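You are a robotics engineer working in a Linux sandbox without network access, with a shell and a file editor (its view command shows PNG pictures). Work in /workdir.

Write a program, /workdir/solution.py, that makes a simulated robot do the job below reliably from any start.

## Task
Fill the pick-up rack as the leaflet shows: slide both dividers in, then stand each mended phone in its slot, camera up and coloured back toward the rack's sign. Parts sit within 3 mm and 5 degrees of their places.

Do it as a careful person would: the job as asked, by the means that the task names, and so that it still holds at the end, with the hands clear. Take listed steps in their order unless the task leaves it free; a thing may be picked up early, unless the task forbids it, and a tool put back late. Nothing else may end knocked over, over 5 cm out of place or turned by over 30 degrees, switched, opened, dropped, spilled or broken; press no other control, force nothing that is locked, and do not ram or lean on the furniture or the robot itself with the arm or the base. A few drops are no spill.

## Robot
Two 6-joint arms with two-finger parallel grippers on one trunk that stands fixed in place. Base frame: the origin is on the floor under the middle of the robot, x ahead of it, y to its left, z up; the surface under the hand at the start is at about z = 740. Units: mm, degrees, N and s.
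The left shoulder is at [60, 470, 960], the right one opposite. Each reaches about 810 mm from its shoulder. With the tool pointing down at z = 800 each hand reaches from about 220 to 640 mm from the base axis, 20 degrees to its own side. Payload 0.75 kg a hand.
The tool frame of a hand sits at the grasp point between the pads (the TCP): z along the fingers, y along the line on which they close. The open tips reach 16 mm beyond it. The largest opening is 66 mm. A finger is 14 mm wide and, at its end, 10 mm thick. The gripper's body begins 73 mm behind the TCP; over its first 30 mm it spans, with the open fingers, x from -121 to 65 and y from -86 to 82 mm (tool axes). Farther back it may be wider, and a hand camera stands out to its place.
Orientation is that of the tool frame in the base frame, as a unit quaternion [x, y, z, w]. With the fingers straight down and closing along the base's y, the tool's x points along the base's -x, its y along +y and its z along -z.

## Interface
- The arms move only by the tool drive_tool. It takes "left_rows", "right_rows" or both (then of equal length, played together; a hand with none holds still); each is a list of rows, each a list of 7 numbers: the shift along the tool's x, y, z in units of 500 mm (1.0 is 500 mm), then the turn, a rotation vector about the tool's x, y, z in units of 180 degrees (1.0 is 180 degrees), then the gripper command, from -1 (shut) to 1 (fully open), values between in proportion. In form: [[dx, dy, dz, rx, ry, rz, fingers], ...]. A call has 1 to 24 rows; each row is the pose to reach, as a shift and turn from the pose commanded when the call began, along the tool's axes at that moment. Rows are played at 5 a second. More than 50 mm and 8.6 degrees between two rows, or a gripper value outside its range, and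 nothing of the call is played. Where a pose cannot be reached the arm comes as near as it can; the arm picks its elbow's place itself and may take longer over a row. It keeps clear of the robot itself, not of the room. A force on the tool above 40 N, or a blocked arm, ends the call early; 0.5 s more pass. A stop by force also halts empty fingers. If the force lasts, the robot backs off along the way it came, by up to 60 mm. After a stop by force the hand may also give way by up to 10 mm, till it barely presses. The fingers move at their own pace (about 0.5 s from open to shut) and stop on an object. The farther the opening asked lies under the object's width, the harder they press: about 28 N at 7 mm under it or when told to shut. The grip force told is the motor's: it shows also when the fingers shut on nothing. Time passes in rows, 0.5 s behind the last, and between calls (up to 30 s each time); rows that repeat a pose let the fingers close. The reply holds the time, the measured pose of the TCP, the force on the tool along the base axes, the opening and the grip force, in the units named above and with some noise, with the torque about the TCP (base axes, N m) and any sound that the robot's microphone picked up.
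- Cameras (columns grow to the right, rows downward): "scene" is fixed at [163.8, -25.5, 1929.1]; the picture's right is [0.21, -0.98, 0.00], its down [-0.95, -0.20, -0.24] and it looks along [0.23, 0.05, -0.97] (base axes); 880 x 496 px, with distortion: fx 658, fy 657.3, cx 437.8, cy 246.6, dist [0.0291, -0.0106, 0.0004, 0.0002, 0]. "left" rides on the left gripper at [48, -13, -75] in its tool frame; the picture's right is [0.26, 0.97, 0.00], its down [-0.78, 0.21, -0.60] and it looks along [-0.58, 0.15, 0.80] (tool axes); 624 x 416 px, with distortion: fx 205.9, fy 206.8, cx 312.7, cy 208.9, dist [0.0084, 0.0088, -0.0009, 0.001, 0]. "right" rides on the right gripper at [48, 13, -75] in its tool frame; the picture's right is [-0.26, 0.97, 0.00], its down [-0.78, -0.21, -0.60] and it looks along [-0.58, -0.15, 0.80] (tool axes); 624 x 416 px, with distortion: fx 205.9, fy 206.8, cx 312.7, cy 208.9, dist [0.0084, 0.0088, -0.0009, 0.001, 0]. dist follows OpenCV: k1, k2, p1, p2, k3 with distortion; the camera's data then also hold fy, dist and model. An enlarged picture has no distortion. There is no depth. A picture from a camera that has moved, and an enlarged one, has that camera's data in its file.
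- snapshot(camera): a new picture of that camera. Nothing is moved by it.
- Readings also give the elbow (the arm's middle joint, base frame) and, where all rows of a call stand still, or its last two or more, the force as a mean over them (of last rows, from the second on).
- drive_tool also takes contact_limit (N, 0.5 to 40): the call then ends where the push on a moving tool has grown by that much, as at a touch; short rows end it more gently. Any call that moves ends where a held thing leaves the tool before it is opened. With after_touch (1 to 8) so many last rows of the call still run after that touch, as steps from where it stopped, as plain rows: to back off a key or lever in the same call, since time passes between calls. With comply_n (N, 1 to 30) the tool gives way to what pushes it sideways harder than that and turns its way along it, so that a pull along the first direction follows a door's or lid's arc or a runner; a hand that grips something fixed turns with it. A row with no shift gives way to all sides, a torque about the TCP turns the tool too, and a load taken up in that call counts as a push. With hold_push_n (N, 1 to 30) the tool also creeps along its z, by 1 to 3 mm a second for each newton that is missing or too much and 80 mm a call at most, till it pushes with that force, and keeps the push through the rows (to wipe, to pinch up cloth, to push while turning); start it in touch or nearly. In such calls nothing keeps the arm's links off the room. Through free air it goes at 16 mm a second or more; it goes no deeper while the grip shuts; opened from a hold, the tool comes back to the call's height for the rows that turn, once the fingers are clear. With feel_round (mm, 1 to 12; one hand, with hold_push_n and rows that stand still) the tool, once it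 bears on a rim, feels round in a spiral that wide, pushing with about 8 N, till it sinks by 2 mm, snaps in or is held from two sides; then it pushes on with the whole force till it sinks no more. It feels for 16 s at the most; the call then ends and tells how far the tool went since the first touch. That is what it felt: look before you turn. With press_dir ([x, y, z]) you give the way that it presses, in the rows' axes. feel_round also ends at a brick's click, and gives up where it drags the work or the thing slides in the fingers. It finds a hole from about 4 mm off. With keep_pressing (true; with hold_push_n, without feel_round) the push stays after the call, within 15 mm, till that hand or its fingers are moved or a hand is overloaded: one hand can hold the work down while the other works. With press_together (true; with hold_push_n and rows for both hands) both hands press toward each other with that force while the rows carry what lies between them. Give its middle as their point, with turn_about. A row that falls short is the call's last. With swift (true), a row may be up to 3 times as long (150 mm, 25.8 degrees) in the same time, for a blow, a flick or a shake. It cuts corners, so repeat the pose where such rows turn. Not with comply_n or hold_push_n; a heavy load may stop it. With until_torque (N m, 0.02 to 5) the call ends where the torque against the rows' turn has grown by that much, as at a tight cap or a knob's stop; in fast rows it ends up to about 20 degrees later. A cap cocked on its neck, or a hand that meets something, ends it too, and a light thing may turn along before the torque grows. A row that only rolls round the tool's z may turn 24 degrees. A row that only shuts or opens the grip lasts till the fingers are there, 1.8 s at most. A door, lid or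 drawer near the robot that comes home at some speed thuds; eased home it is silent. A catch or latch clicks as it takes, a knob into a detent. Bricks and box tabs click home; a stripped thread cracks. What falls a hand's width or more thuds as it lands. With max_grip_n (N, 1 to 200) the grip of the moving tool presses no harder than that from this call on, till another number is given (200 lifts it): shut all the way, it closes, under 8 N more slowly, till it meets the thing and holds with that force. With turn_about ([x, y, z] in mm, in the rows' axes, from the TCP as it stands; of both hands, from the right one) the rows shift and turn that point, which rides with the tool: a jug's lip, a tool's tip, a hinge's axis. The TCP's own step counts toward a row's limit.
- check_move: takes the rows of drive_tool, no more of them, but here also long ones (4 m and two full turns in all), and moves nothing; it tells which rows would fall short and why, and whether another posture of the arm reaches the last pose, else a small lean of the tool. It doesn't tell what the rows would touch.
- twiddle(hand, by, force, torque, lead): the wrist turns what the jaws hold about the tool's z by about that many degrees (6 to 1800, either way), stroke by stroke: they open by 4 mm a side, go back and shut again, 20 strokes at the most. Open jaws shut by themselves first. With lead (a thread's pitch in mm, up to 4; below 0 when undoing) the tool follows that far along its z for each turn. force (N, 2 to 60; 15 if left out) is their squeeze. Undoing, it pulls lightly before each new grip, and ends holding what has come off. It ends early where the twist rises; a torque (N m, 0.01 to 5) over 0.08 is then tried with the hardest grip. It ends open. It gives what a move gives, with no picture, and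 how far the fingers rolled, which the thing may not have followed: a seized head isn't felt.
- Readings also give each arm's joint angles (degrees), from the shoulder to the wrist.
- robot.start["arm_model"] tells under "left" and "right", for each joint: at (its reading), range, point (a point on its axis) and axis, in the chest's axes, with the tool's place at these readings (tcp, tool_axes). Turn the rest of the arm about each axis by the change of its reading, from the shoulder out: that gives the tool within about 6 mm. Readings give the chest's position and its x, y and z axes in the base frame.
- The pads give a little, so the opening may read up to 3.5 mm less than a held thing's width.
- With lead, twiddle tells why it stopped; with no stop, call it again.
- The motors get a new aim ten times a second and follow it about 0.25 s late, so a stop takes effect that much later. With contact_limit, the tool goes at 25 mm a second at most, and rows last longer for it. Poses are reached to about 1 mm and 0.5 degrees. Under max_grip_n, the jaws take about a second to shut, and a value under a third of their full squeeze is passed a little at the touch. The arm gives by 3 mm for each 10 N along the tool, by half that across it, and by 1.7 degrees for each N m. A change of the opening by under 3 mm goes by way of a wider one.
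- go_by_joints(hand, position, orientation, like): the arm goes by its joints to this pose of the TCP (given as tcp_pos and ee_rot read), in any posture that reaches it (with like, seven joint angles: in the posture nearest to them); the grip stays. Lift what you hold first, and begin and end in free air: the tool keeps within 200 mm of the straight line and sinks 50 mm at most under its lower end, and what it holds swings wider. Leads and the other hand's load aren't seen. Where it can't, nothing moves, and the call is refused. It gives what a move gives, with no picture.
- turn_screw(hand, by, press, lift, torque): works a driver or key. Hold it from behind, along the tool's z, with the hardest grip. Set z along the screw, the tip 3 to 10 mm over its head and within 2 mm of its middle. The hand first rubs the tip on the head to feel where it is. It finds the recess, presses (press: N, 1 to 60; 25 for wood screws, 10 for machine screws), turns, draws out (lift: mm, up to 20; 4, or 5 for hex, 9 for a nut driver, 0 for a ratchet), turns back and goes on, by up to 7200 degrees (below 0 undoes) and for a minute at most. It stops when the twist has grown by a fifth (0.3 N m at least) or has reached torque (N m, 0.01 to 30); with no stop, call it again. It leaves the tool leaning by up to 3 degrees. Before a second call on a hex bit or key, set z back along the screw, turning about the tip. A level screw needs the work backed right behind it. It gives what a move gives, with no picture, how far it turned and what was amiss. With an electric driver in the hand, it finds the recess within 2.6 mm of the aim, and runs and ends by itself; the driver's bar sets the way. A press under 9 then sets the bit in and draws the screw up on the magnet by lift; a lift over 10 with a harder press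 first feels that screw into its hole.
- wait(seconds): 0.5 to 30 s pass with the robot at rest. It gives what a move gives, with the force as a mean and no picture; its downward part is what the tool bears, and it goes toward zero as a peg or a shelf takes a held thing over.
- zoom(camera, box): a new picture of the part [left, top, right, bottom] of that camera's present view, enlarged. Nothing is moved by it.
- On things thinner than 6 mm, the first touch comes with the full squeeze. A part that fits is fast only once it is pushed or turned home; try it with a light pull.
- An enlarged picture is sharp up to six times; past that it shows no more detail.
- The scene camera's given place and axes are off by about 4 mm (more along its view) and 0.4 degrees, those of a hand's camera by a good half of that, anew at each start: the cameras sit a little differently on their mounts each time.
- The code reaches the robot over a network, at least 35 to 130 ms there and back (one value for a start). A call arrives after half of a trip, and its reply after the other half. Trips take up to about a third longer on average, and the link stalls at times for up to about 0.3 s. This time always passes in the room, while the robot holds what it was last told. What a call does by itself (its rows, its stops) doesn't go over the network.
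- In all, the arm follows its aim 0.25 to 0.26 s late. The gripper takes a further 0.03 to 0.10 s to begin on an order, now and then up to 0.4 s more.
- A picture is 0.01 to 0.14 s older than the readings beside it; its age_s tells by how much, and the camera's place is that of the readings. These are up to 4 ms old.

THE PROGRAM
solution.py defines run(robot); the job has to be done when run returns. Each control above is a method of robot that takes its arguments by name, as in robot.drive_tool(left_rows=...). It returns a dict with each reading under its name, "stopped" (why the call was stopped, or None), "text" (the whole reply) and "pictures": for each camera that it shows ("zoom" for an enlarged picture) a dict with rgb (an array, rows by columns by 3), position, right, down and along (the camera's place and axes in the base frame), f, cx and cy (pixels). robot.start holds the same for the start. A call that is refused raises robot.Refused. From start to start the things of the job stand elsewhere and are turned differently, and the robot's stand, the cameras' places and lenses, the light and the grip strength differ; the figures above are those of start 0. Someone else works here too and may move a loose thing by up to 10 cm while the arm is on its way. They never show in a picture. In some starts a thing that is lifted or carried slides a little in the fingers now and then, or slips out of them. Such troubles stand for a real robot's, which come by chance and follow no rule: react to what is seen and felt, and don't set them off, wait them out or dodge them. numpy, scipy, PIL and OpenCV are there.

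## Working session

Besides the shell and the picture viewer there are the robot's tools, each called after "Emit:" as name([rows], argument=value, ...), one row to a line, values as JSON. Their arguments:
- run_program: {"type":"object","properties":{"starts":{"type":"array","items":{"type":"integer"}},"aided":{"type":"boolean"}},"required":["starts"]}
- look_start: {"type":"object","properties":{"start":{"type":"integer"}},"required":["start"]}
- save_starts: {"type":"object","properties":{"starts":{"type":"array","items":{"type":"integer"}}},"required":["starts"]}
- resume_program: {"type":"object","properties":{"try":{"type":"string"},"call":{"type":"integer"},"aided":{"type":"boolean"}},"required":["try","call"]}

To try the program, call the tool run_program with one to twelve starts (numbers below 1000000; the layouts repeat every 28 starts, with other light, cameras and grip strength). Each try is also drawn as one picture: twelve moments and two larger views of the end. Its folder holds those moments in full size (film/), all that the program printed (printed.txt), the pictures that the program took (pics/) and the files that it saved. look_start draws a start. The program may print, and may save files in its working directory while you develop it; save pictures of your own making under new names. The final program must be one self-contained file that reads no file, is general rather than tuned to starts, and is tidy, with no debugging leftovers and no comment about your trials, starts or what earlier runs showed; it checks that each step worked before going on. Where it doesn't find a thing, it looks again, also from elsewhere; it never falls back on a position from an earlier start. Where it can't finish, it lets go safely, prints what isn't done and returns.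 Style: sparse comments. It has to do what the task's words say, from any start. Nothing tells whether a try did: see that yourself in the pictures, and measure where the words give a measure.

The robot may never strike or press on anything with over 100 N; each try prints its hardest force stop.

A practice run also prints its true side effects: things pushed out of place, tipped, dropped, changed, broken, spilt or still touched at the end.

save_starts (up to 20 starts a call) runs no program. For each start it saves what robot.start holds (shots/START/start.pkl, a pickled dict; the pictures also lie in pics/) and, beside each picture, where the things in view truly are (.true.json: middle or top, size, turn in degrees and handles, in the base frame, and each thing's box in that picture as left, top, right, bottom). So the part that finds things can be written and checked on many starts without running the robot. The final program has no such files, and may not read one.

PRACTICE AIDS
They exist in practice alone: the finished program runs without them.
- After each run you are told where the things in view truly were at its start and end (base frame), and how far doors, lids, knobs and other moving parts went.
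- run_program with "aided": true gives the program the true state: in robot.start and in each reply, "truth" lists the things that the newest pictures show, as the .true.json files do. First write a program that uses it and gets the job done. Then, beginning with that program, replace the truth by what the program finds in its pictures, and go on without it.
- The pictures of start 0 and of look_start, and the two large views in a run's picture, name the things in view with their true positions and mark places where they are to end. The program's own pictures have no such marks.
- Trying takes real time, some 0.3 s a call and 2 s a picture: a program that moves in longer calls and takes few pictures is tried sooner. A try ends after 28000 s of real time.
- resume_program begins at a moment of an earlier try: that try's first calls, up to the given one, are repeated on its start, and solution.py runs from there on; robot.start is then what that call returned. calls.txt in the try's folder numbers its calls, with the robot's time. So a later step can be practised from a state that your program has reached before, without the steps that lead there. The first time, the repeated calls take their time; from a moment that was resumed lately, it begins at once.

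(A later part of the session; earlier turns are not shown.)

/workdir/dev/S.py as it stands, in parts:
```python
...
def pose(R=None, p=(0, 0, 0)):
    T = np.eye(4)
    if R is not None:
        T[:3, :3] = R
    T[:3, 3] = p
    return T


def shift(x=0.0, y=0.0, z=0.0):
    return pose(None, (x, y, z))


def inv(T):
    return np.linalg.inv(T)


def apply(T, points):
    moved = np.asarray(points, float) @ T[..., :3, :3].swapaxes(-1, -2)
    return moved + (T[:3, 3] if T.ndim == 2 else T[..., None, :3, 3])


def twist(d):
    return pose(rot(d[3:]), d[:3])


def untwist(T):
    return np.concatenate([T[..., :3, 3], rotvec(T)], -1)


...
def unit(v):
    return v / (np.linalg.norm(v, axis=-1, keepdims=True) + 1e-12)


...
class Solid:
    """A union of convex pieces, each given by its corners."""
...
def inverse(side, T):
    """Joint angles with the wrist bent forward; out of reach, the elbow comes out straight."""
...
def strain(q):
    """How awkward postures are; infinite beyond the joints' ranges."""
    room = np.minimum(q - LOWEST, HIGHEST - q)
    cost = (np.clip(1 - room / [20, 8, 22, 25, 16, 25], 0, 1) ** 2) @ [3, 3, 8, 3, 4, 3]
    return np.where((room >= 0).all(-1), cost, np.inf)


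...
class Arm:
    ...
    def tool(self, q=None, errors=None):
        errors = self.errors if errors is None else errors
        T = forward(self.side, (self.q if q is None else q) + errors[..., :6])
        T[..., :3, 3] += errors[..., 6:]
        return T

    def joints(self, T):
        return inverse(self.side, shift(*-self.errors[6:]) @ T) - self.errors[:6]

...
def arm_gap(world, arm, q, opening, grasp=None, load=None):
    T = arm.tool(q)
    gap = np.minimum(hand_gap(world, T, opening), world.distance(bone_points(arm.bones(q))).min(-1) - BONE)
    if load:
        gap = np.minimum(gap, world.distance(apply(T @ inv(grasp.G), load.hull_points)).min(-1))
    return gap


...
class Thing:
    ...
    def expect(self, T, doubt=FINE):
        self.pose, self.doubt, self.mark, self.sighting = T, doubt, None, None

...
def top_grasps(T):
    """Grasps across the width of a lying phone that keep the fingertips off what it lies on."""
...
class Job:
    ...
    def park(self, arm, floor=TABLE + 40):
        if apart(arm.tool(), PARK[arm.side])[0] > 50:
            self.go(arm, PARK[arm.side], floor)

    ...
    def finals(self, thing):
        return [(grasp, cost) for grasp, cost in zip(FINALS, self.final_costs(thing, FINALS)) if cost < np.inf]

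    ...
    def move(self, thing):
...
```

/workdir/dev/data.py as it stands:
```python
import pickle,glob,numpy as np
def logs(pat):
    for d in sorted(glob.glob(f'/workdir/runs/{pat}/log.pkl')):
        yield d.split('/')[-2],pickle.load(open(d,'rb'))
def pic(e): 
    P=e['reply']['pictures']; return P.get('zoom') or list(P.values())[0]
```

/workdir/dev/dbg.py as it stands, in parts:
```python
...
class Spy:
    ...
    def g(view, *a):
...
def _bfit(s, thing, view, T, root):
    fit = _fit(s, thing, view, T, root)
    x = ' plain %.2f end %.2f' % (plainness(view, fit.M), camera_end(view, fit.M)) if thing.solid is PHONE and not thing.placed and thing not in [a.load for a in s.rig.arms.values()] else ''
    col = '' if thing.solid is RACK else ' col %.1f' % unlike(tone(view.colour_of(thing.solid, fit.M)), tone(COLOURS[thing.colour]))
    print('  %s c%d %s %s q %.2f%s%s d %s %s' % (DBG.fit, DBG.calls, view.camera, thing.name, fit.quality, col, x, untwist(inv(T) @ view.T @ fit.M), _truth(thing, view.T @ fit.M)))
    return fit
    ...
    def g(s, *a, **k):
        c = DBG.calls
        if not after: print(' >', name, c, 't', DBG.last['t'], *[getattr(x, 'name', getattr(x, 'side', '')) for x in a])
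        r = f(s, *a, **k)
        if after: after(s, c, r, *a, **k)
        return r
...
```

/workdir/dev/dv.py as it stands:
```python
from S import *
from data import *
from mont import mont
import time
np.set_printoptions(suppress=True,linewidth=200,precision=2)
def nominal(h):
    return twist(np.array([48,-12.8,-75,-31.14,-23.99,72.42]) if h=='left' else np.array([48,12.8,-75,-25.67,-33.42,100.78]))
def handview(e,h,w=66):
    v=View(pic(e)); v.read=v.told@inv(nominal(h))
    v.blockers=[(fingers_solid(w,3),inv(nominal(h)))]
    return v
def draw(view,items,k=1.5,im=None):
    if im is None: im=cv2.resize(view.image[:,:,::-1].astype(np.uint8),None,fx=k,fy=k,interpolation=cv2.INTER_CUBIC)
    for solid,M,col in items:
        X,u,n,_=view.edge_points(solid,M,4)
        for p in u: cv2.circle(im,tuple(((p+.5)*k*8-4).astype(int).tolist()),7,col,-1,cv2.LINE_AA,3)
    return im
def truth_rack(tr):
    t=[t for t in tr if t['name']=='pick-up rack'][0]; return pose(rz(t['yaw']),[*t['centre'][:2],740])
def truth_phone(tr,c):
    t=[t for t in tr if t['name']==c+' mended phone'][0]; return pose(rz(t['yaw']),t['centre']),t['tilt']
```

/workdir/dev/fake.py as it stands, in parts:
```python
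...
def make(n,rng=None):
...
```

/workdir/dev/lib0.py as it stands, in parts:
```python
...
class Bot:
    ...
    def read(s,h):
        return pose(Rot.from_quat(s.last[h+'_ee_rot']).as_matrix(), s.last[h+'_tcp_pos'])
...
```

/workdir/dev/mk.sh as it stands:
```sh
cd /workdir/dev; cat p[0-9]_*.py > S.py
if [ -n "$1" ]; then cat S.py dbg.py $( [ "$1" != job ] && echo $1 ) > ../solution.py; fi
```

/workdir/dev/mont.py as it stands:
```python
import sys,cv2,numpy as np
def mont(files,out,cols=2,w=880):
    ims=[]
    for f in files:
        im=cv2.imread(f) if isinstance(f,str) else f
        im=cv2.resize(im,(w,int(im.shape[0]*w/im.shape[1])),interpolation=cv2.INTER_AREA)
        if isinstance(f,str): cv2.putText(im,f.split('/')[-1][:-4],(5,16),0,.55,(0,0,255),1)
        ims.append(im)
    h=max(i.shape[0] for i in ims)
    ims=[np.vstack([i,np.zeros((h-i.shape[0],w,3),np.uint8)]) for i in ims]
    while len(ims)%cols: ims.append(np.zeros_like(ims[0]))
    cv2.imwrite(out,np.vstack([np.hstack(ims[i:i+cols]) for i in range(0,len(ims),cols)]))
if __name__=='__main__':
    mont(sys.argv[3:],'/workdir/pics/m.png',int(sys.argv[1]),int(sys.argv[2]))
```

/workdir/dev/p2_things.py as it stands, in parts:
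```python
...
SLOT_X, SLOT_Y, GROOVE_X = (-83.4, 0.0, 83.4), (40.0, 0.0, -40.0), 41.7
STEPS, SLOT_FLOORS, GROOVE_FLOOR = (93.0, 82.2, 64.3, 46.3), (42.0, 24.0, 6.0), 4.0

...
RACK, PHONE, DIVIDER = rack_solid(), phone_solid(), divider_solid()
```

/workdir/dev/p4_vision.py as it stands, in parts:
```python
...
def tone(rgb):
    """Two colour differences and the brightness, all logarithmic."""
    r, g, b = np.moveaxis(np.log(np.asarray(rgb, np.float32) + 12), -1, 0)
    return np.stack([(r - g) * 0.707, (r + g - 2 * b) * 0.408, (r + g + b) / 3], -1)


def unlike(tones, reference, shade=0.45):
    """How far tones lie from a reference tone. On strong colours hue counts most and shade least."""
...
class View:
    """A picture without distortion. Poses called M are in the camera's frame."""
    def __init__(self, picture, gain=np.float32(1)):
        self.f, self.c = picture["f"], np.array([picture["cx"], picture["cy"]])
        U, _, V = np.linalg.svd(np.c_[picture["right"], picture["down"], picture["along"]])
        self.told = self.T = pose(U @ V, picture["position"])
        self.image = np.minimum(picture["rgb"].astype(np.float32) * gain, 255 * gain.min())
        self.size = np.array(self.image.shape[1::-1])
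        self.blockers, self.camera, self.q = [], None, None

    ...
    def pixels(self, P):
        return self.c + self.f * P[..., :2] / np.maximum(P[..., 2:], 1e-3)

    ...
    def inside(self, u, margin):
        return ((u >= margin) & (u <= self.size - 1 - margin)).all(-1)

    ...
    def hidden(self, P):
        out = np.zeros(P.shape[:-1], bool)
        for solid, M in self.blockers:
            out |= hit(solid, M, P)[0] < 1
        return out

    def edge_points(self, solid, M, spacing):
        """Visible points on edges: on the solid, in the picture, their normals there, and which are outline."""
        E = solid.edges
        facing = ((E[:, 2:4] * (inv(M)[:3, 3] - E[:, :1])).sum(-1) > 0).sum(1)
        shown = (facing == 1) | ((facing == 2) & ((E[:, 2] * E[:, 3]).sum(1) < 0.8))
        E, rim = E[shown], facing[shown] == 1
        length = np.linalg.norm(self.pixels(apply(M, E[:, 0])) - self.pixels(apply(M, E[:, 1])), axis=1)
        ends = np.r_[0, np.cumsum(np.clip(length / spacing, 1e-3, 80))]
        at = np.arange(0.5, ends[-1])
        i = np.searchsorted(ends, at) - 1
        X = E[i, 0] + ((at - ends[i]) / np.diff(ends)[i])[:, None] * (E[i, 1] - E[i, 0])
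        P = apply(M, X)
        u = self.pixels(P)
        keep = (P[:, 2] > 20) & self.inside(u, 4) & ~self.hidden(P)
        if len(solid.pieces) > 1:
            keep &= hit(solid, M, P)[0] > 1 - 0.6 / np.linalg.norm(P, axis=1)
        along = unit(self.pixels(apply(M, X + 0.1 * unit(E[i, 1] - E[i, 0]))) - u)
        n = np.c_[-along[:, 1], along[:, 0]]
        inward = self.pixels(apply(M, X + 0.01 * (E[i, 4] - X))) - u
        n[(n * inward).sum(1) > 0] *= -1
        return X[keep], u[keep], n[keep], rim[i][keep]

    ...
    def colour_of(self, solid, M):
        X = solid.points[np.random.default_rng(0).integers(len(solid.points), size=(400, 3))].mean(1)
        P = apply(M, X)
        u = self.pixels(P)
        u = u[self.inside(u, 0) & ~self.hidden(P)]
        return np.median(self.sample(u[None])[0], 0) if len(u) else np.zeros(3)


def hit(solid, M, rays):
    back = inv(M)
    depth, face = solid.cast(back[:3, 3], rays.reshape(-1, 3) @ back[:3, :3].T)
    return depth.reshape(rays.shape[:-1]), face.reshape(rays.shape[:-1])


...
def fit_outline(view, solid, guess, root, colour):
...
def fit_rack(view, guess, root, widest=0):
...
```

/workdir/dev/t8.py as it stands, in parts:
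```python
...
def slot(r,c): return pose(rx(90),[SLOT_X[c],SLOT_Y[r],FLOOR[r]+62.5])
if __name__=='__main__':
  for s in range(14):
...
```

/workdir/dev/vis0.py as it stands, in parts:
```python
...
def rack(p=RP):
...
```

View /workdir/pics/m.png

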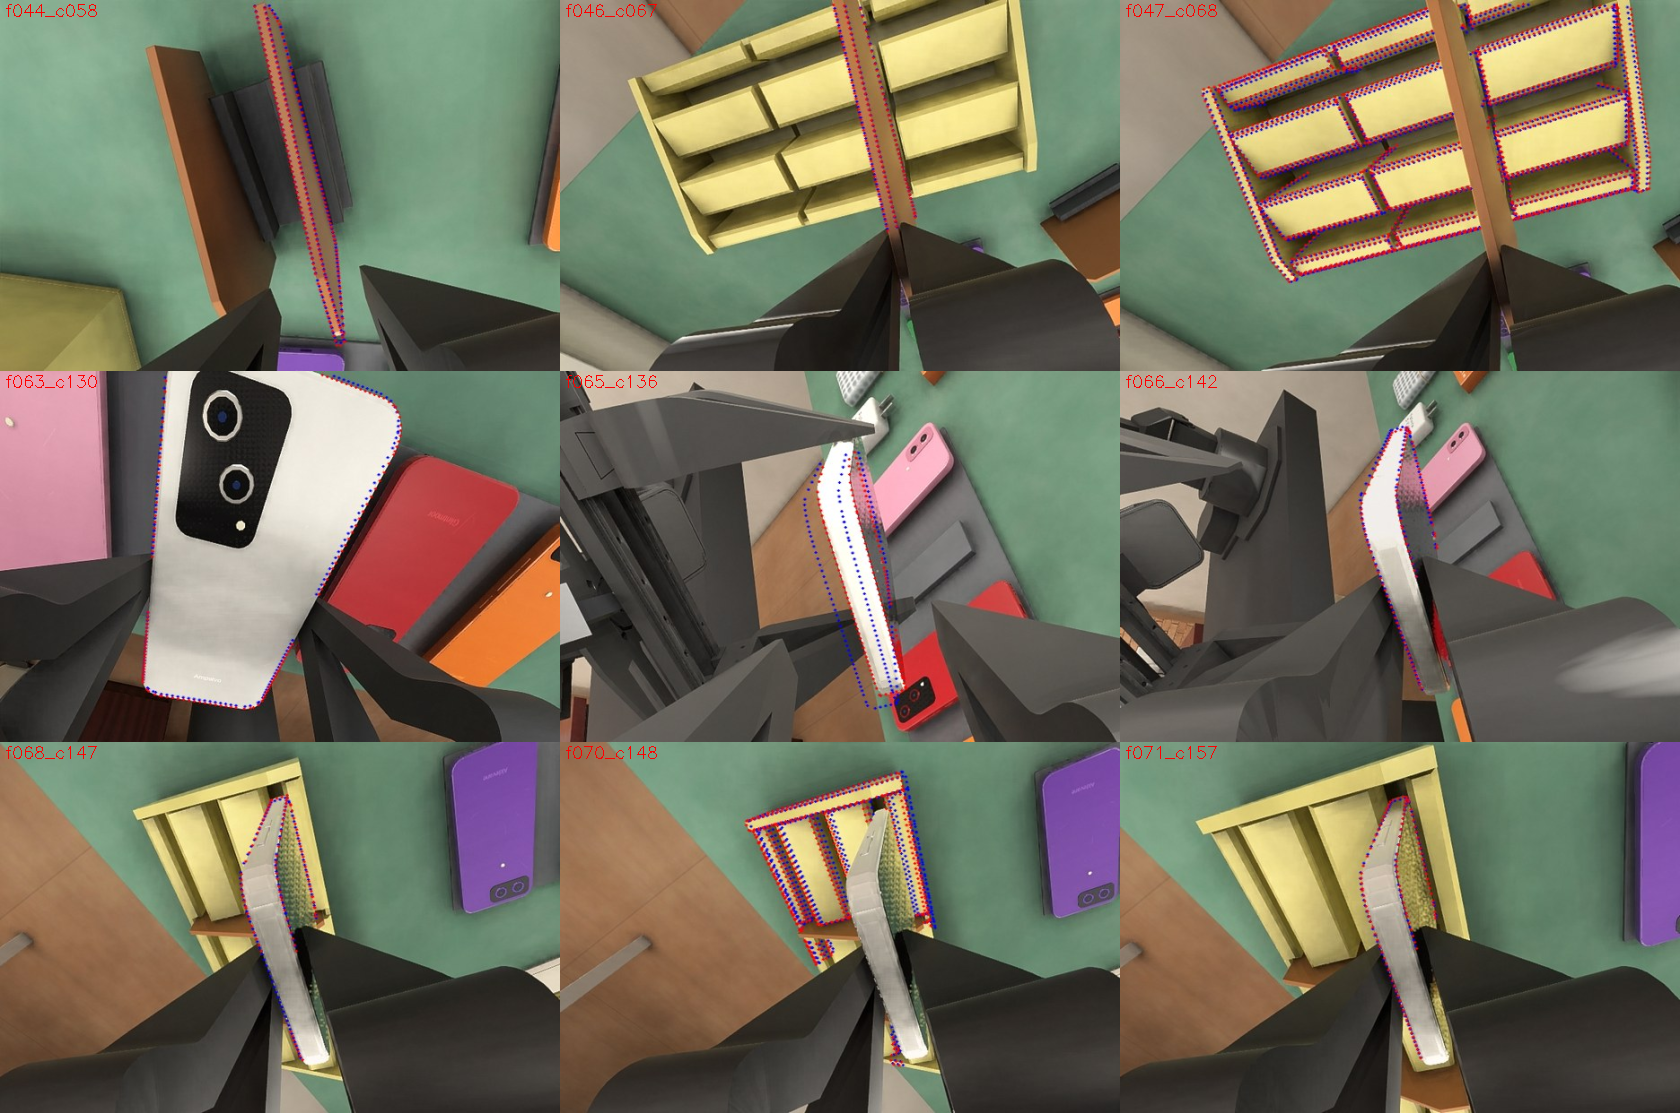

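```bash
cd /workdir/dev; cat > t18.py <<'E'
from dv import *
import sys
L=[e for e in pickle.load(open(sys.argv[1]+'/log.pkl','rb')) if 'reply' in e]
st=pickle.load(open('/workdir/shots/11/start.pkl','rb'))
rd=lambda r,h: pose(Rotation.from_quat(r[h+'_ee_rot']).as_matrix(),r[h+'_tcp_pos'])
h='right'; C=rd(st,h); q0=inverse(h,C); a0=q0.copy()
for e in L:
    rows=e['args'].get(h+'_rows')
    if not rows: continue
    C=C@twist(np.array(rows[-1][:6])*([500]*3+[180]*3)); a=inverse(h,C); q=inverse(h,rd(e['reply'],h))
    if 55<=e['call']<=118: print(e['call'],len(rows),'q',q[1:3].round(),'daim',a-a0,'dq',q-q0,'q-aim',q-a,np.round(np.linalg.norm(e['reply'][h+'_wrist_force'])))
    q0,a0=q,a
print(L[-1]['reply']['text'])
E
python3 t18.py ../runs/009_start11 | sed 's/  */ /g' | cut -c1-200
```

```text
55 11 q [24. 87.] daim [-17.68 -24.5 40.66 21.71 -41.05 -69.25] dq [-16.96 -22.91 40.25 21.39 -40.37 -68.19] q-aim [ 0.33 1.72 -0.88 -0.68 0.86 0.56] 20.0
57 2 q [24. 91.] daim [ 0.03 1.35 3.81 -0.63 -5.32 1.89] dq [ 0. -0.06 4.17 -0.25 -5.61 1.23] q-aim [ 0.31 0.31 -0.53 -0.3 0.57 -0.1 ] 10.0
59 1 q [24. 92.] daim [ 0.54 0.3 0.97 -0.54 -1.83 0.15] dq [-0.07 0.14 0.65 -0.57 -1.88 0.41] q-aim [-0.3 0.16 -0.85 -0.34 0.52 0.16] 9.0
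60 1 q [24. 92.] daim [ 0.09 0.09 0.12 -0. 0.39 -0.75] dq [ 0.22 -0.09 0.33 0.12 0.24 -0.63] q-aim [-0.17 -0.02 -0.64 -0.21 0.37 0.27] 7.0
61 3 q [27. 94.] daim [-0.79 2.99 1.81 -0.08 -5.06 0.69] dq [-0.62 2.68 1.51 -0.11 -4.78 -0.02] q-aim [-0. -0.32 -0.93 -0.24 0.65 -0.44] 8.0
62 1 q [27. 94.] daim [ 0.55 0.25 0.15 -0.14 0. 0.35] dq [ 0.36 0.16 0.6 -0.35 -0.48 0.82] q-aim [-0.2 -0.42 -0.48 -0.45 0.17 0.03] 4.0
63 2 q [27. 94.] daim [ 0. 0. -0. 0. 0. 0.] dq [ 0.05 0.26 -0.32 0.08 0.3 -0.12] q-aim [-0.15 -0.16 -0.8 -0.37 0.48 -0.08] 9.0
64 3 q [23. 92.] daim [ 0. -5.46 -3.45 0.48 7.11 -1. ] dq [ 0.09 -3.63 -2.17 0.19 6.51 -0.39] q-aim [-0.06 1.66 0.48 -0.66 -0.12 0.52] 10.0
66 15 q [25. 74.] daim [ -33.12 4.11 -18.04 6.08 15.66 -101.68] dq [ -32.86 1.88 -18.25 6.87 15.99 -102.04] q-aim [ 0.2 -0.56 0.27 0.13 0.21 0.16] 18.0
69 2 q [26. 76.] daim [-0. 0.69 3.62 -0.28 -3.75 0.43] dq [-0.21 0.95 2.3 0.05 -3.08 -0.08] q-aim [-0.01 -0.31 -1.06 0.46 0.88 -0.36] 9.0
70 1 q [26. 76.] daim [-0.3 -2.06 0.41 -0.36 -0.23 0.15] dq [-0.09 0.28 0.07 -0.58 -0.01 0.34] q-aim [ 0.2 2.03 -1.4 0.24 1.09 -0.17] 19.0
71 2 q [27. 79.] daim [-0. 2.67 2.33 0.38 -3.12 -0.69] dq [-0.01 0.18 3.1 -0.15 -3.49 -0.04] q-aim [ 0.18 -0.46 -0.62 -0.3 0.72 0.48] 8.0
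72 4 q [30. 83.] daim [ 0. 3.25 4.01 0.31 -7.28 -0.53] dq [-0.12 3.35 3.88 0.47 -7.12 -0.68] q-aim [ 0.06 -0.35 -0.75 -0.14 0.89 0.34] 8.0
73 3 q [32. 85.] daim [ 0.34 2.51 1.9 -0. -4.56 -0.13] dq [-0.09 1.74 1.7 0.26 -4.09 -0.46] q-aim [-0.36 -1.12 -0.95 0.12 1.36 0. ] 16.0
74 1 q [31. 85.] daim [ 0.18 0.64 0.21 -0.26 -0.59 0.65] dq [ 0.04 -0.22 0.38 -0.15 -0.63 0.26] q-aim [-0.5 -1.98 -0.77 0.24 1.31 -0.38] 23.0
76 2 q [33. 85.] daim [-0. 0. -0. -0. 0. -0.] dq [ 0.54 1.42 -0.09 -0.25 -0.68 0.58] q-aim [ 0.05 -0.56 -0.86 -0.01 0.64 0.2 ] 10.0
77 3 q [30. 82.] daim [-0.26 -5.57 -4.07 -0.36 6.79 0.67] dq [-0.39 -3.18 -3.38 -0.01 6.56 -0.22] q-aim [-0.09 1.83 -0.18 0.34 0.41 -0.69] 9.0
78 8 q [ 14. 109.] daim [ -5.98 -15.78 27.71 40.27 2.79 -9.58] dq [ -5.57 -16.2 26.97 39.68 2.23 -8.57] q-aim [ 0.32 1.4 -0.92 -0.25 -0.15 0.31] 16.0
80 2 q [ 14. 109.] daim [0. 0. 0. 0. 0. 0.] dq [-0.03 0.07 -0.09 0.13 0.24 -0.18] q-aim [ 0.29 1.48 -1.01 -0.12 0.09 0.13] 5.0
81 20 q [20. 96.] daim [ 34.14 8.26 -14.44 -44.68 -4.71 -74.53] dq [ 33.68 6.1 -12.98 -44.76 -4.4 -74.04] q-aim [-0.17 -0.68 0.45 -0.2 0.4 0.63] 15.0
83 1 q [21. 96.] daim [-0.47 1.48 1.34 0.61 -1.77 -0.48] dq [-0.16 1.53 0.18 0.4 -1.49 -0.9 ] q-aim [ 0.15 -0.63 -0.71 -0.42 0.68 0.21] 7.0
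85 1 q [22. 96.] daim [-0.12 1.02 0.13 0.13 -1.11 -0.07] dq [-0.2 1.18 0.26 -0.06 -1.45 -0.07] q-aim [ 0.07 -0.47 -0.57 -0.61 0.34 0.21] 8.0
86 1 q [22. 96.] daim [-0. -2.53 -1.13 0.12 0.85 0.82] dq [-0.05 -0.55 -0.15 0.4 0.37 0.66] q-aim [ 0.02 1.51 0.41 -0.33 -0.15 0.06] 10.0
87 4 q [25. 98.] daim [-0. 5.26 3.2 -0.49 -5.69 -0.65] dq [-0.01 3.28 2.09 -0.22 -4.96 -0.25] q-aim [ 0.01 -0.48 -0.7 -0.06 0.58 0.45] 8.0
88 2 q [25. 98.] daim [ 0. 0. -0. 0. 0. 0.] dq [ 0.06 0.13 -0.06 -0.27 -0.2 -0.14] q-aim [ 0.07 -0.35 -0.76 -0.34 0.38 0.31] 15.0
89 3 q [21. 95.] daim [ 0. -6.11 -4.1 0.17 7.63 -0.38] dq [-0.1 -4.07 -3.36 0.12 7.38 -0.33] q-aim [-0.03 1.69 -0.01 -0.38 0.13 0.35] 10.0
91 16 q [32. 46.] daim [ -2.13 12.56 -48.01 0.99 27.81 90.99] dq [ -1.74 11.22 -48.72 0.98 28.34 90.65] q-aim [ 0.36 0.35 -0.73 -0.38 0.66 0.01] 31.0
92 16 q [39. 42.] daim [-14.87 7.19 -3.89 0.36 0.96 89.52] dq [-15.08 7.05 -3.84 0.64 1. 89.47] q-aim [ 0.15 0.21 -0.67 -0.11 0.7 -0.03] 31.0
93 16 q [46. 39.] daim [-13.53 6.52 -3.38 0.27 0.75 81.53] dq [-13.6 6.2 -2.95 0.61 0.55 81.1 ] q-aim [ 0.09 -0.11 -0.24 0.23 0.5 -0.47] 19.0
96 2 q [46. 43.] daim [ 0.73 -2.6 5.75 -0.7 -5.07 0.78] dq [ 0.4 -0.02 3.77 -0.42 -3.85 1.2 ] q-aim [-0.24 2.47 -2.22 0.51 1.73 -0.04] 28.0
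97 2 q [45. 48.] daim [-0. -0.5 4.4 -0.23 -4.12 -0.68] dq [-0.04 -0.72 5.28 -0.6 -4.93 -0.46] q-aim [-0.28 2.24 -1.34 0.14 0.92 0.17] 34.0
98 5 q [47. 54.] daim [ 0.05 3.95 5.83 0.35 -7.36 0.57] dq [-0.03 1.75 5.58 0.08 -7.52 0.38] q-aim [-0.37 0.05 -1.6 -0.13 0.76 -0.01] 13.0
99 3 q [47. 57.] daim [ 0.08 1.67 2.66 0.14 -4.15 -0.36] dq [ 0.03 0.69 3.02 0.29 -4.05 -0.15] q-aim [-0.42 -0.93 -1.24 0.03 0.87 0.19] 22.0
100 9 q [46. 41.] daim [ 0.07 -2.57 -16.85 -0. 19.14 -0.14] dq [ 0.35 -1.6 -15.95 0.2 18.69 -0.23] q-aim [-0.14 0.04 -0.34 0.23 0.43 0.11] 33.0
103 2 q [45. 44.] daim [-0.36 -3.45 5.11 -0.42 -3.82 0. ] dq [-0.07 -0.6 3.39 -0.31 -2.72 -0.11] q-aim [ 0.16 2.89 -2.06 0.33 1.53 -0. ] 35.0
104 1 q [44. 45.] daim [-0. -0.48 0.47 -0.16 -0.46 -0. ] dq [ 0.1 -0.69 0.83 -0.37 -0.63 0.11] q-aim [ 0.25 2.68 -1.7 0.12 1.35 0.11] 35.0
105 2 q [45. 49.] daim [-0. 2.9 3.15 0.35 -3.34 0. ] dq [-0.25 0.12 3.58 0.27 -3.95 -0.04] q-aim [ 0.01 -0.1 -1.27 0.04 0.74 0.07] 10.0
106 4 q [46. 55.] daim [ 0.34 1.61 5.9 -0.27 -7.4 0.33] dq [-0.07 1.38 6.12 -0.08 -7.65 0.11] q-aim [-0.4 -0.32 -1.05 0.23 0.48 -0.16] 12.0
107 3 q [47. 57.] daim [ 0.06 1.95 2.34 -0. -4.07 0.11] dq [ 0.09 1.45 1.86 -0.22 -3.67 0.27] q-aim [-0.37 -0.82 -1.54 0.01 0.89 -0. ] 21.0
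108 9 q [46. 41.] daim [ 0. -2.91 -16.21 0.17 18.89 -0.46] dq [ 0.22 -1.77 -15.55 0.54 18.78 -0.5 ] q-aim [-0.16 0.32 -0.88 0.39 0.78 -0.04] 33.0
111 2 q [44. 45.] daim [-0.17 -3.45 4.18 -0.5 -3.07 0.22] dq [-0.08 -1.74 4.37 -0.25 -3.32 -0.1 ] q-aim [-0.07 2.03 -0.69 0.63 0.53 -0.36] 36.0
112 2 q [45. 47.] daim [ 0. 2.9 2.57 -0.15 -3.03 0.17] dq [ 0.05 0.92 1.57 -0.51 -2.52 0.2 ] q-aim [-0.02 0.05 -1.69 0.27 1.04 -0.34] 10.0
113 5 q [46. 54.] daim [-0. 1.47 6.76 0.17 -8.05 0.27] dq [-0.08 1.33 6.8 0.08 -8.31 0.44] q-aim [-0.09 -0.09 -1.66 0.17 0.77 -0.17] 11.0
114 4 q [47. 57.] daim [ 0.39 1.85 2.85 0.06 -4.35 -0. ] dq [ 0.08 1.18 3.08 -0.09 -4.41 0.2 ] q-aim [-0.4 -0.75 -1.42 0.01 0.71 0.04] 25.0
115 1 q [47. 57.] daim [ 0. 0.57 -0. 0.17 -0.13 -0.01] dq [-0.05 -0.01 0.01 0.16 -0.05 -0.08] q-aim [-0.45 -1.34 -1.41 0.01 0.79 -0.03] 18.0
117 2 q [48. 57.] daim [ 0. -0. 0. 0. 0. 0.] dq [ 0.25 0.85 -0.1 -0.06 0.28 0.18] q-aim [-0.2 -0.49 -1.51 -0.06 1.07 0.15] 9.0
118 3 q [47. 53.] daim [ 0.28 -4.35 -5.1 0. 7.17 0. ] dq [ 0.31 -1.48 -3.95 0.21 6.58 -0.16] q-aim [-0.18 2.39 -0.36 0.15 0.48 -0. ] 10.0
t: 361.4
left_tcp_pos: [286.0, 702.1, 1023.3]
left_ee_rot: [-0.37, 0.929, 0.024, 0.0]
left_wrist_force: [3.7, 3.0, -0.5]
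left_torque: [0.03, -0.07, -0.04]
left_gripper_width: 32.3
left_grip_force: 0.1
left_joint angles: [-44.2, -6.5, 0.0, 104.5, -2.5, 81.1, -0.4]
left_elbow: [79.7, 490.2, 1264.7]
right_tcp_pos: [579.6, -400.1, 945.6]
right_ee_rot: [0.156, 0.987, -0.025, 0.009]
right_wrist_force: [-3.0, 0.2, -8.6]
right_torque: [0.17, -0.43, -0.02]
right_gripper_width: 18.1
right_grip_force: 0.1
right_joint angles: [8.8, 36.0, 0.0, 58.5, -3.0, 85.4, 26.9]
right_elbow: [282.0, -434.3, 1170.5]
right joints allow a turn about the tool's z of: [140.0, -200.0]
chest position: [-0.1, -0.8, 959.5]
chest axes: [[1.0, 0.0, 0.0], [0.0, 1.0, 0.0], [0.0, 0.0, 1.0]]
```

```bash
cd /workdir/dev; python3 - <<'E'
s=open('p2_things.py').read()
s=s.replace("(42.0, 24.0, 6.0), 4.0","(44.0, 26.0, 8.0), 8.0")
open('p2_things.py','w').write(s)
s=open('p4_vision.py').read()
a=s.index('        E = solid.edges\n'); b=s.index('        length = np.linalg.norm(self.pixels')
s=s[:a]+'''        E = solid.edges
        facing = ((E[:, 2:4] * (inv(M)[:3, 3] - E[:, :1])).sum(-1) > 0) & ~mirrors(solid, M, E[:, 2:4])
        rim = facing.sum(1) == 1
        shown = rim | (facing.all(1) & ((E[:, 2] * E[:, 3]).sum(1) < 0.8))
        inner = np.where(rim[:, None], -np.where(facing[:, :1], E[:, 3], E[:, 2]), unit(E[:, 4] - E[:, 0]))[shown]
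        E, rim = E[shown], rim[shown]
'''+s[b:]
s=s.replace("inward = self.pixels(apply(M, X + 0.01 * (E[i, 4] - X))) - u","inward = self.pixels(apply(M, X + 0.1 * inner[i])) - u")
s=s.replace('''        u = u[self.inside(u, 0) & ~self.hidden(P)]
        return np.median''','''        u = u[self.inside(u, 0) & ~self.hidden(P) & ~mirrors(solid, M, solid.planes[hit(solid, M, P)[1], :3])]
        return np.median''')
s=s.replace('''def hit(solid, M, rays):''','''def mirrors(solid, M, normals):
    """A phone's screen seen at a slant shows only its surroundings."""
    return (normals[..., 2] < -0.99) & (solid is PHONE and unit(inv(M)[:3, 3])[2] > -0.6)


def hit(solid, M, rays):''')
open('p4_vision.py','w').write(s)
E
cat > replay.py <<'E'
from dv import *
import json,glob,pickle
_pics={}
def entries(d): return [e for e in pickle.load(open(f'/workdir/runs/{d}/log.pkl','rb')) if 'fit' in e]
def view_of(d,e):
    f=f"/workdir/runs/{d}/pics/{e['call']+1:03d}_zoom"
    j=json.load(open(f+'.json')); assert abs(j['f']-e['f'])<.1
    j['rgb']=cv2.imread(f+'.png')[:,:,::-1]
    v=View(j,e['gain']); v.T=e['T']; v.q=e['q']; v.camera=e['camera']
    v.blockers=[(RACK if isinstance(s,str) else Solid(s),M) for s,M in e['blockers']]
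    return v
def solid_of(e): return {'R':RACK,'P':PHONE,'D':DIVIDER}[e['kind']] if isinstance(e['kind'],str) else Solid(e['kind'])
def refit(v,e): return fit_rack(v,*e['args']) if solid_of(e) is RACK else fit_outline(v,solid_of(e),*e['args'])
if __name__=='__main__':
    import sys
    d=sys.argv[1]; ims=[]
    for e in entries(d):
        if str(e['n']) in sys.argv[2:]:
            v=view_of(d,e); f=refit(v,e); s=solid_of(e)
            print(e['n'],'old %.2f new %.2f'%(e['fit'][1],f.quality),'col %.1f'%unlike(tone(v.colour_of(s,f.M)),tone(e['args'][-1])) if s is not RACK else '',untwist(inv(e['args'][0])@f.M),'sd',np.sqrt(np.diag(inv(f.information+1e-4*np.eye(6)))))
            im=draw(v,[(s,e['args'][0],(255,0,0)),(s,f.M,(0,0,255))],1); cv2.putText(im,str(e['n']),(5,20),0,.7,(0,0,255),2); ims.append(im)
    mont(ims,'/workdir/pics/m.png',3,600)
E
sh mk.sh; python3 replay.py 009_start11 65 68 71 80 81 82 85 88 91
```

```text
Traceback (most recent call last):
  File "/workdir/dev/replay.py", line 19, in <module>
    v=view_of(d,e); f=refit(v,e); s=solid_of(e)
  File "/workdir/dev/replay.py", line 7, in view_of
    j=json.load(open(f+'.json')); assert abs(j['f']-e['f'])<.1
                ~~~~^^^^^^^^^^^
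FileNotFoundError: [Errno 2] No such file or directory: '/workdir/runs/009_start11/pics/137_zoom.json'
```

View /workdir/pics/m.png

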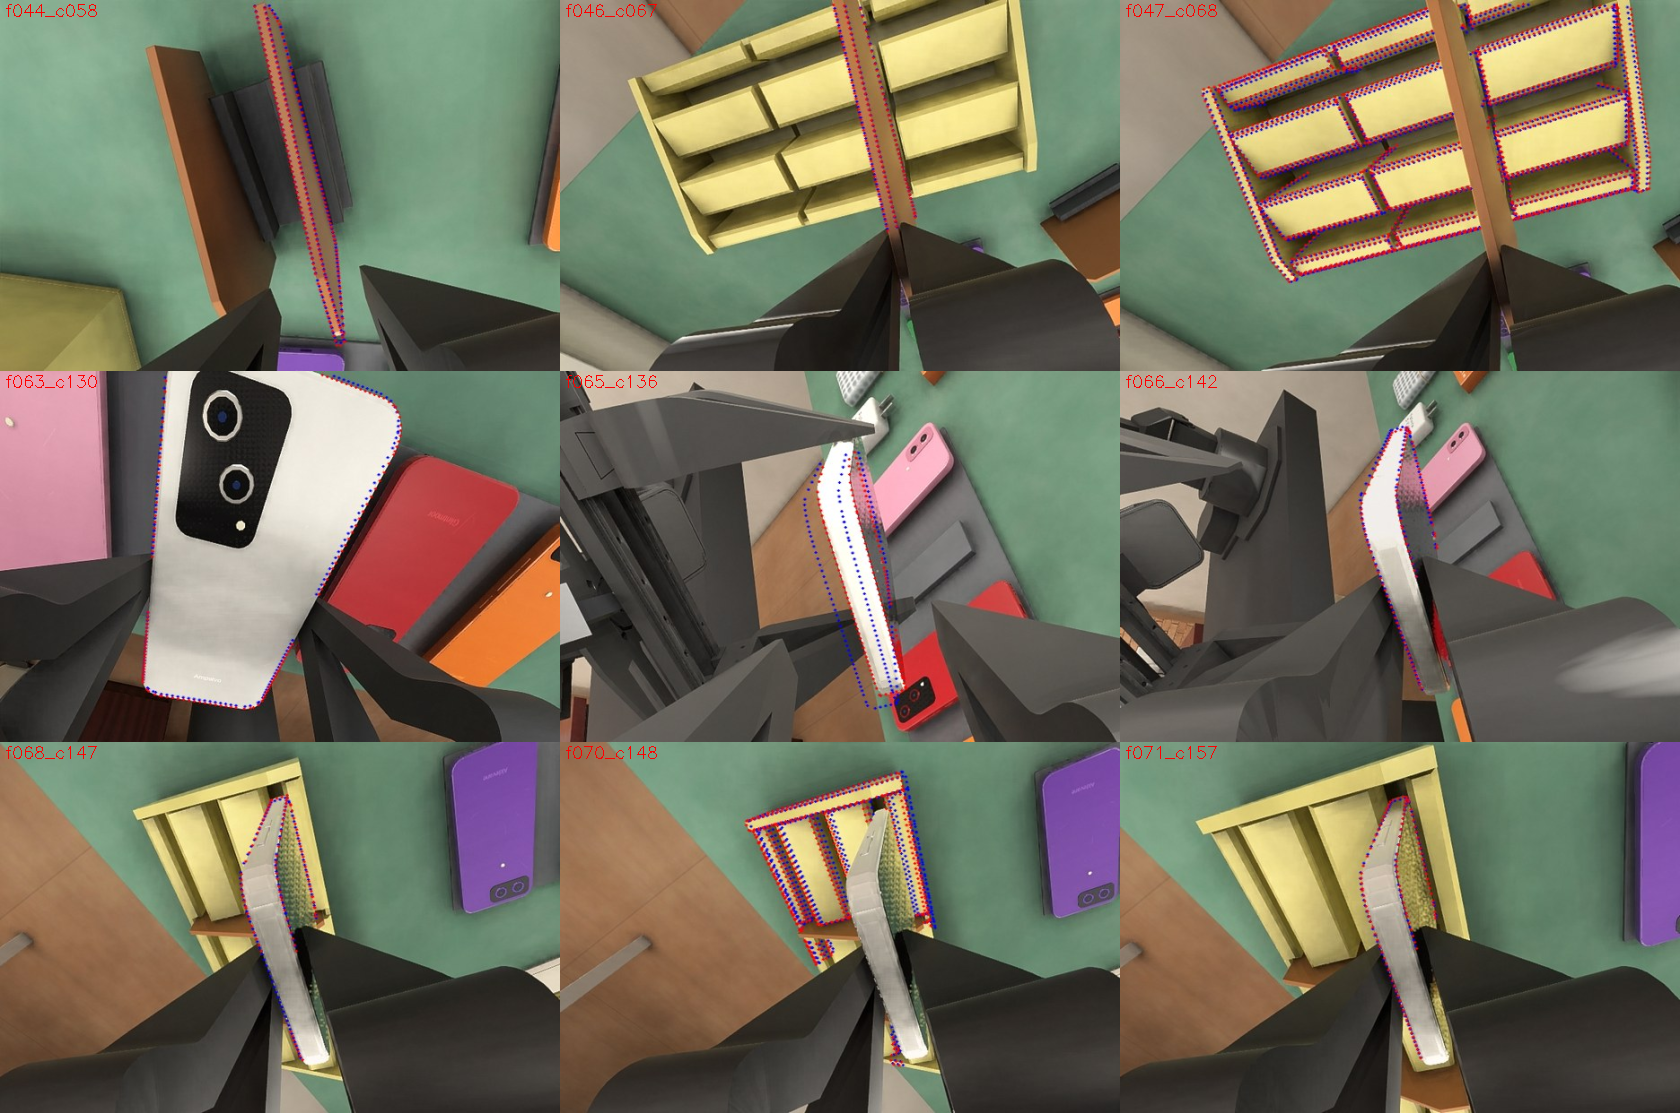

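```bash
cd /workdir/dev; ls ../runs/009_start11/pics | tail -5; ls ../runs/009_start11/pics | wc -l; python3 - <<'E'
s=open('replay.py').read()
s=s.replace('''    f=f"/workdir/runs/{d}/pics/{e['call']+1:03d}_zoom"
    j=json.load(open(f+'.json')); assert abs(j['f']-e['f'])<.1
''','''    if d not in _pics: _pics[d]=[(f[:-5],json.load(open(f))) for f in glob.glob(f"/workdir/runs/{d}/pics/*_zoom.json")]
    f,j=min(_pics[d],key=lambda p:abs(p[1]['f']-e['f'])+abs(p[1]['cx']-e['c'][0])+abs(e['told'][:3,3]-p[1]['position']).sum()); j=dict(j)
    assert abs(j['f']-e['f'])<.2
''')
open('replay.py','w').write(s)
E
python3 replay.py 009_start11 65 68 71 80 81 82 85 88 91
```

```text
263_zoom.png
264_zoom.json
264_zoom.png
272_zoom.json
272_zoom.png
156
65 old 0.59 new 0.88 col 0.6 [-0.78 -5.31 -2.08 -0.74  0.3  -0.28] sd [0.6  0.86 0.66 0.56 0.2  0.61]
68 old 0.59 new 0.90 col 0.6 [-0.07 -1.32 -0.13  0.39 -0.12 -0.73] sd [0.33 1.05 0.34 0.23 0.35 0.29]
71 old 0.46 new 0.83 col 0.7 [ 0.04 -1.81  0.    0.36 -0.2  -0.63] sd [0.39 1.38 0.4  0.3  0.38 0.34]
80 old 0.53 new 0.89 col 1.2 [ 5.97 -6.62 -1.4  -1.38  0.38 -0.31] sd [2.45 1.07 2.47 0.41 4.56 3.33]
81 old 0.16 new 0.84 col 0.7 [ 0.24 -0.16  0.59  1.27  0.24  3.62] sd [14.99  5.03 37.16  0.82 66.91  3.15]
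82 old 0.38 new 0.83 col 0.7 [0.6  4.75 0.82 1.   0.27 4.94] sd [18.72 24.27 46.65  0.78 83.98  3.01]
85 old 0.81 new 0.80 col 0.2 [ 1.63 -8.8  -4.21 -0.72  0.3   0.4 ] sd [0.57 1.17 0.34 0.3  0.2  0.63]
88 old 0.36 new 0.74 col 0.4 [ 1.42 -2.53  0.29 -0.31  0.03  1.48] sd [0.63 0.75 0.62 0.5  0.35 0.55]
91 old 0.49 new 0.69 col 0.5 [-0.35 -1.54 -0.19 -0.1   0.02 -0.02] sd [1.37 0.97 1.34 1.19 0.37 1.21]
```

View /workdir/pics/m.png

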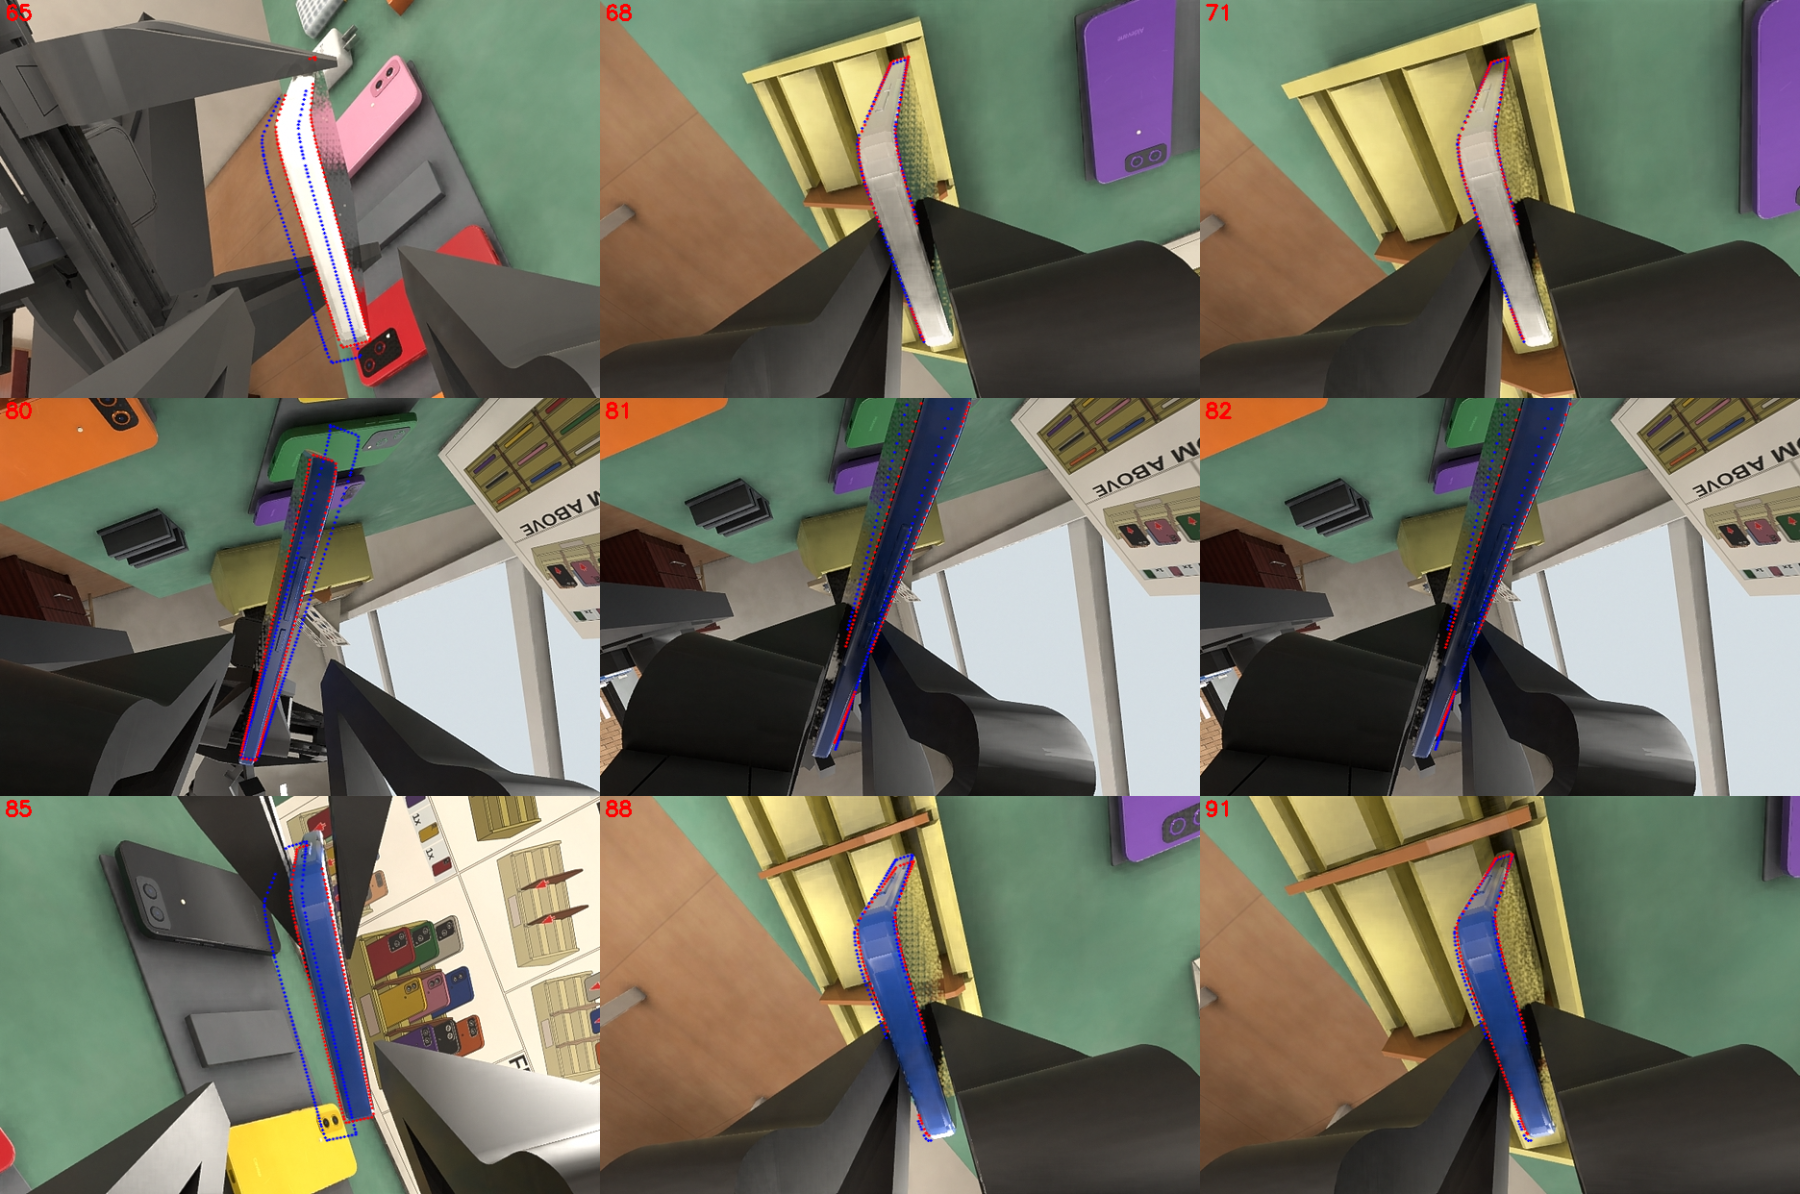

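```bash
cd /workdir/dev; cat > t19.py <<'E'
from fake import *
S.print=lambda *a,**k:None
j,r=make(11); b=j.bench
for a in j.arms: j.park(a,860)
for t in b.dividers+b.phones[:4]: t.expect(j.rack.pose@t.place); t.placed=True; t.seat=t.place
fp=S.find_path
def f(world,arm,goal,*a):
    try: return fp(world,arm,goal,*a)
    except Trouble:
        ends=np.array([arm.q,goal]); print(ends,arm_gap(world,arm,ends,max(arm.width,arm.opening),arm.grasp,arm.load),untwist(arm.grasp.G))
        T=arm.tool(goal)
        for up in (0,10,20,45,70,100,170):
            q=arm.joints(shift(z=up)@T); print(up,q,strain(q),arm_gap(world,arm,q,8,arm.grasp,arm.load))
        raise
S.find_path=f
t=b.phones[4]
print([(round(np.degrees(np.arcsin(g.G[0,2]))),g.width,round(g.G[1,3]),round(c,1)) for g,c in j.finals(t)])
try: j.move(t)
except Trouble as e: print(e)
t=b.phones[7]
for t2 in b.phones[:7]: t2.expect(j.rack.pose@t2.place); t2.placed=True; t2.seat=t2.place
print([(round(np.degrees(np.arcsin(g.G[0,2]))),g.width,round(g.G[1,3]),round(c,1)) for g,c in j.finals(t)])
G=list(top_grasps(t.pose)); T=t.pose@np.array([g.G for g in G])
for a in j.arms:
    q=a.joints(T); k=np.argsort(-q[:,2])[:3]; print(q[k])
E
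python3 t19.py
```

```text
[(-10, 8.0, 55, np.float64(2.3)), (-10, 8.0, 53, np.float64(0.8)), (-10, 8.0, 64, np.float64(1.6)), (-10, 8.0, 62, np.float64(0.0)), (0, 8.0, 54, np.float64(2.0)), (0, 8.0, 54, np.float64(0.8)), (0, 8.0, 63, np.float64(1.3)), (0, 8.0, 63, np.float64(0.0)), (10, 8.0, 53, np.float64(1.6)), (10, 8.0, 55, np.float64(0.8)), (10, 8.0, 62, np.float64(0.9)), (10, 8.0, 64, np.float64(0.0)), (20, 8.0, 52, np.float64(3.1)), (20, 8.0, 54, np.float64(0.8)), (20, 8.0, 61, np.float64(1.1)), (20, 8.0, 63, np.float64(0.0)), (30, 8.0, 59, np.float64(4.3)), (30, 8.0, 63, np.float64(2.5)), (0, 59.0, 54, np.float64(3.8)), (0, 59.0, 52, np.float64(1.2)), (0, 59.0, 54, np.float64(1.2)), (0, 59.0, 53, np.float64(1.2)), (0, 59.0, 53, np.float64(1.2)), (0, 59.0, 54, np.float64(1.2)), (0, 59.0, 52, np.float64(1.2)), (0, 59.0, 54, np.float64(1.2)), (0, 59.0, 52, np.float64(1.2)), (0, 59.0, 54, np.float64(1.2)), (0, 59.0, 50, np.float64(1.2)), (0, 59.0, 54, np.float64(1.2)), (0, 59.0, 49, np.float64(1.2))]
[[ 27.    48.21  62.76  65.49  70.69 120.84]
 [  3.52  31.06  63.24   0.    85.71  19.49]] [56.17 10.8 ] [   3.5    54.2    -0.      0.03 -127.27  127.27]
0 [ 3.52 31.06 63.24  0.   85.71 19.49] 0.0 10.799927
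10 [ 3.52 30.91 61.56  0.   87.52 19.49] 0.0 15.006958
20 [ 3.52 30.85 59.76  0.   89.39 19.49] 0.0 23.507446
45 [ 3.52 31.06 54.63  0.   94.31 19.49] 0.0 24.599976
70 [ 3.52 31.95 48.31  0.   99.75 19.49] 0.0 26.200012
100 [  3.52  34.45  38.06   0.   107.49  19.49] 1.7304722053872623 38.200012
170 [  3.52  42.21  11.31   0.   126.48  19.49] inf 94.82977
no clear way for the right arm
[(-20, 8.0, 54, np.float64(4.1)), (-20, 8.0, 52, np.float64(6.5)), (-20, 8.0, 63, np.float64(4.6)), (-20, 8.0, 61, np.float64(5.0)), (-10, 8.0, 55, np.float64(2.4)), (-10, 8.0, 53, np.float64(0.0)), (-10, 8.0, 64, np.float64(2.4)), (-10, 8.0, 62, np.float64(0.0)), (0, 8.0, 54, np.float64(2.0)), (0, 8.0, 54, np.float64(0.0)), (0, 8.0, 63, np.float64(2.0)), (0, 8.0, 63, np.float64(0.0)), (10, 8.0, 53, np.float64(1.6)), (10, 8.0, 55, np.float64(0.0)), (10, 8.0, 62, np.float64(1.6)), (10, 8.0, 64, np.float64(0.0)), (20, 8.0, 52, np.float64(3.6)), (20, 8.0, 54, np.float64(0.2)), (20, 8.0, 61, np.float64(0.9)), (20, 8.0, 63, np.float64(0.0)), (30, 8.0, 63, np.float64(3.8)), (0, 59.0, 52, np.float64(1.2)), (0, 59.0, 54, np.float64(1.2)), (0, 59.0, 53, np.float64(1.2)), (0, 59.0, 53, np.float64(1.2)), (0, 59.0, 54, np.float64(1.2)), (0, 59.0, 52, np.float64(1.2)), (0, 59.0, 54, np.float64(1.2)), (0, 59.0, 52, np.float64(1.2)), (0, 59.0, 54, np.float64(1.2)), (0, 59.0, 50, np.float64(1.2)), (0, 59.0, 54, np.float64(1.2)), (0, 59.0, 49, np.float64(1.2))]
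[[-43.55  78.59  11.31  -0.    90.1  -29.55]
 [-43.81  78.58  11.31  -0.    90.11 150.19]
 [-44.48  78.45  11.31   3.45  92.27 -30.41]]
[[ 50.5   70.06  42.03 -53.45  54.09 -86.09]
 [ 50.06  69.94  41.22 -52.9   54.33  92.69]
 [ 48.61  70.23  37.46 -41.2   56.   -97.14]]
```

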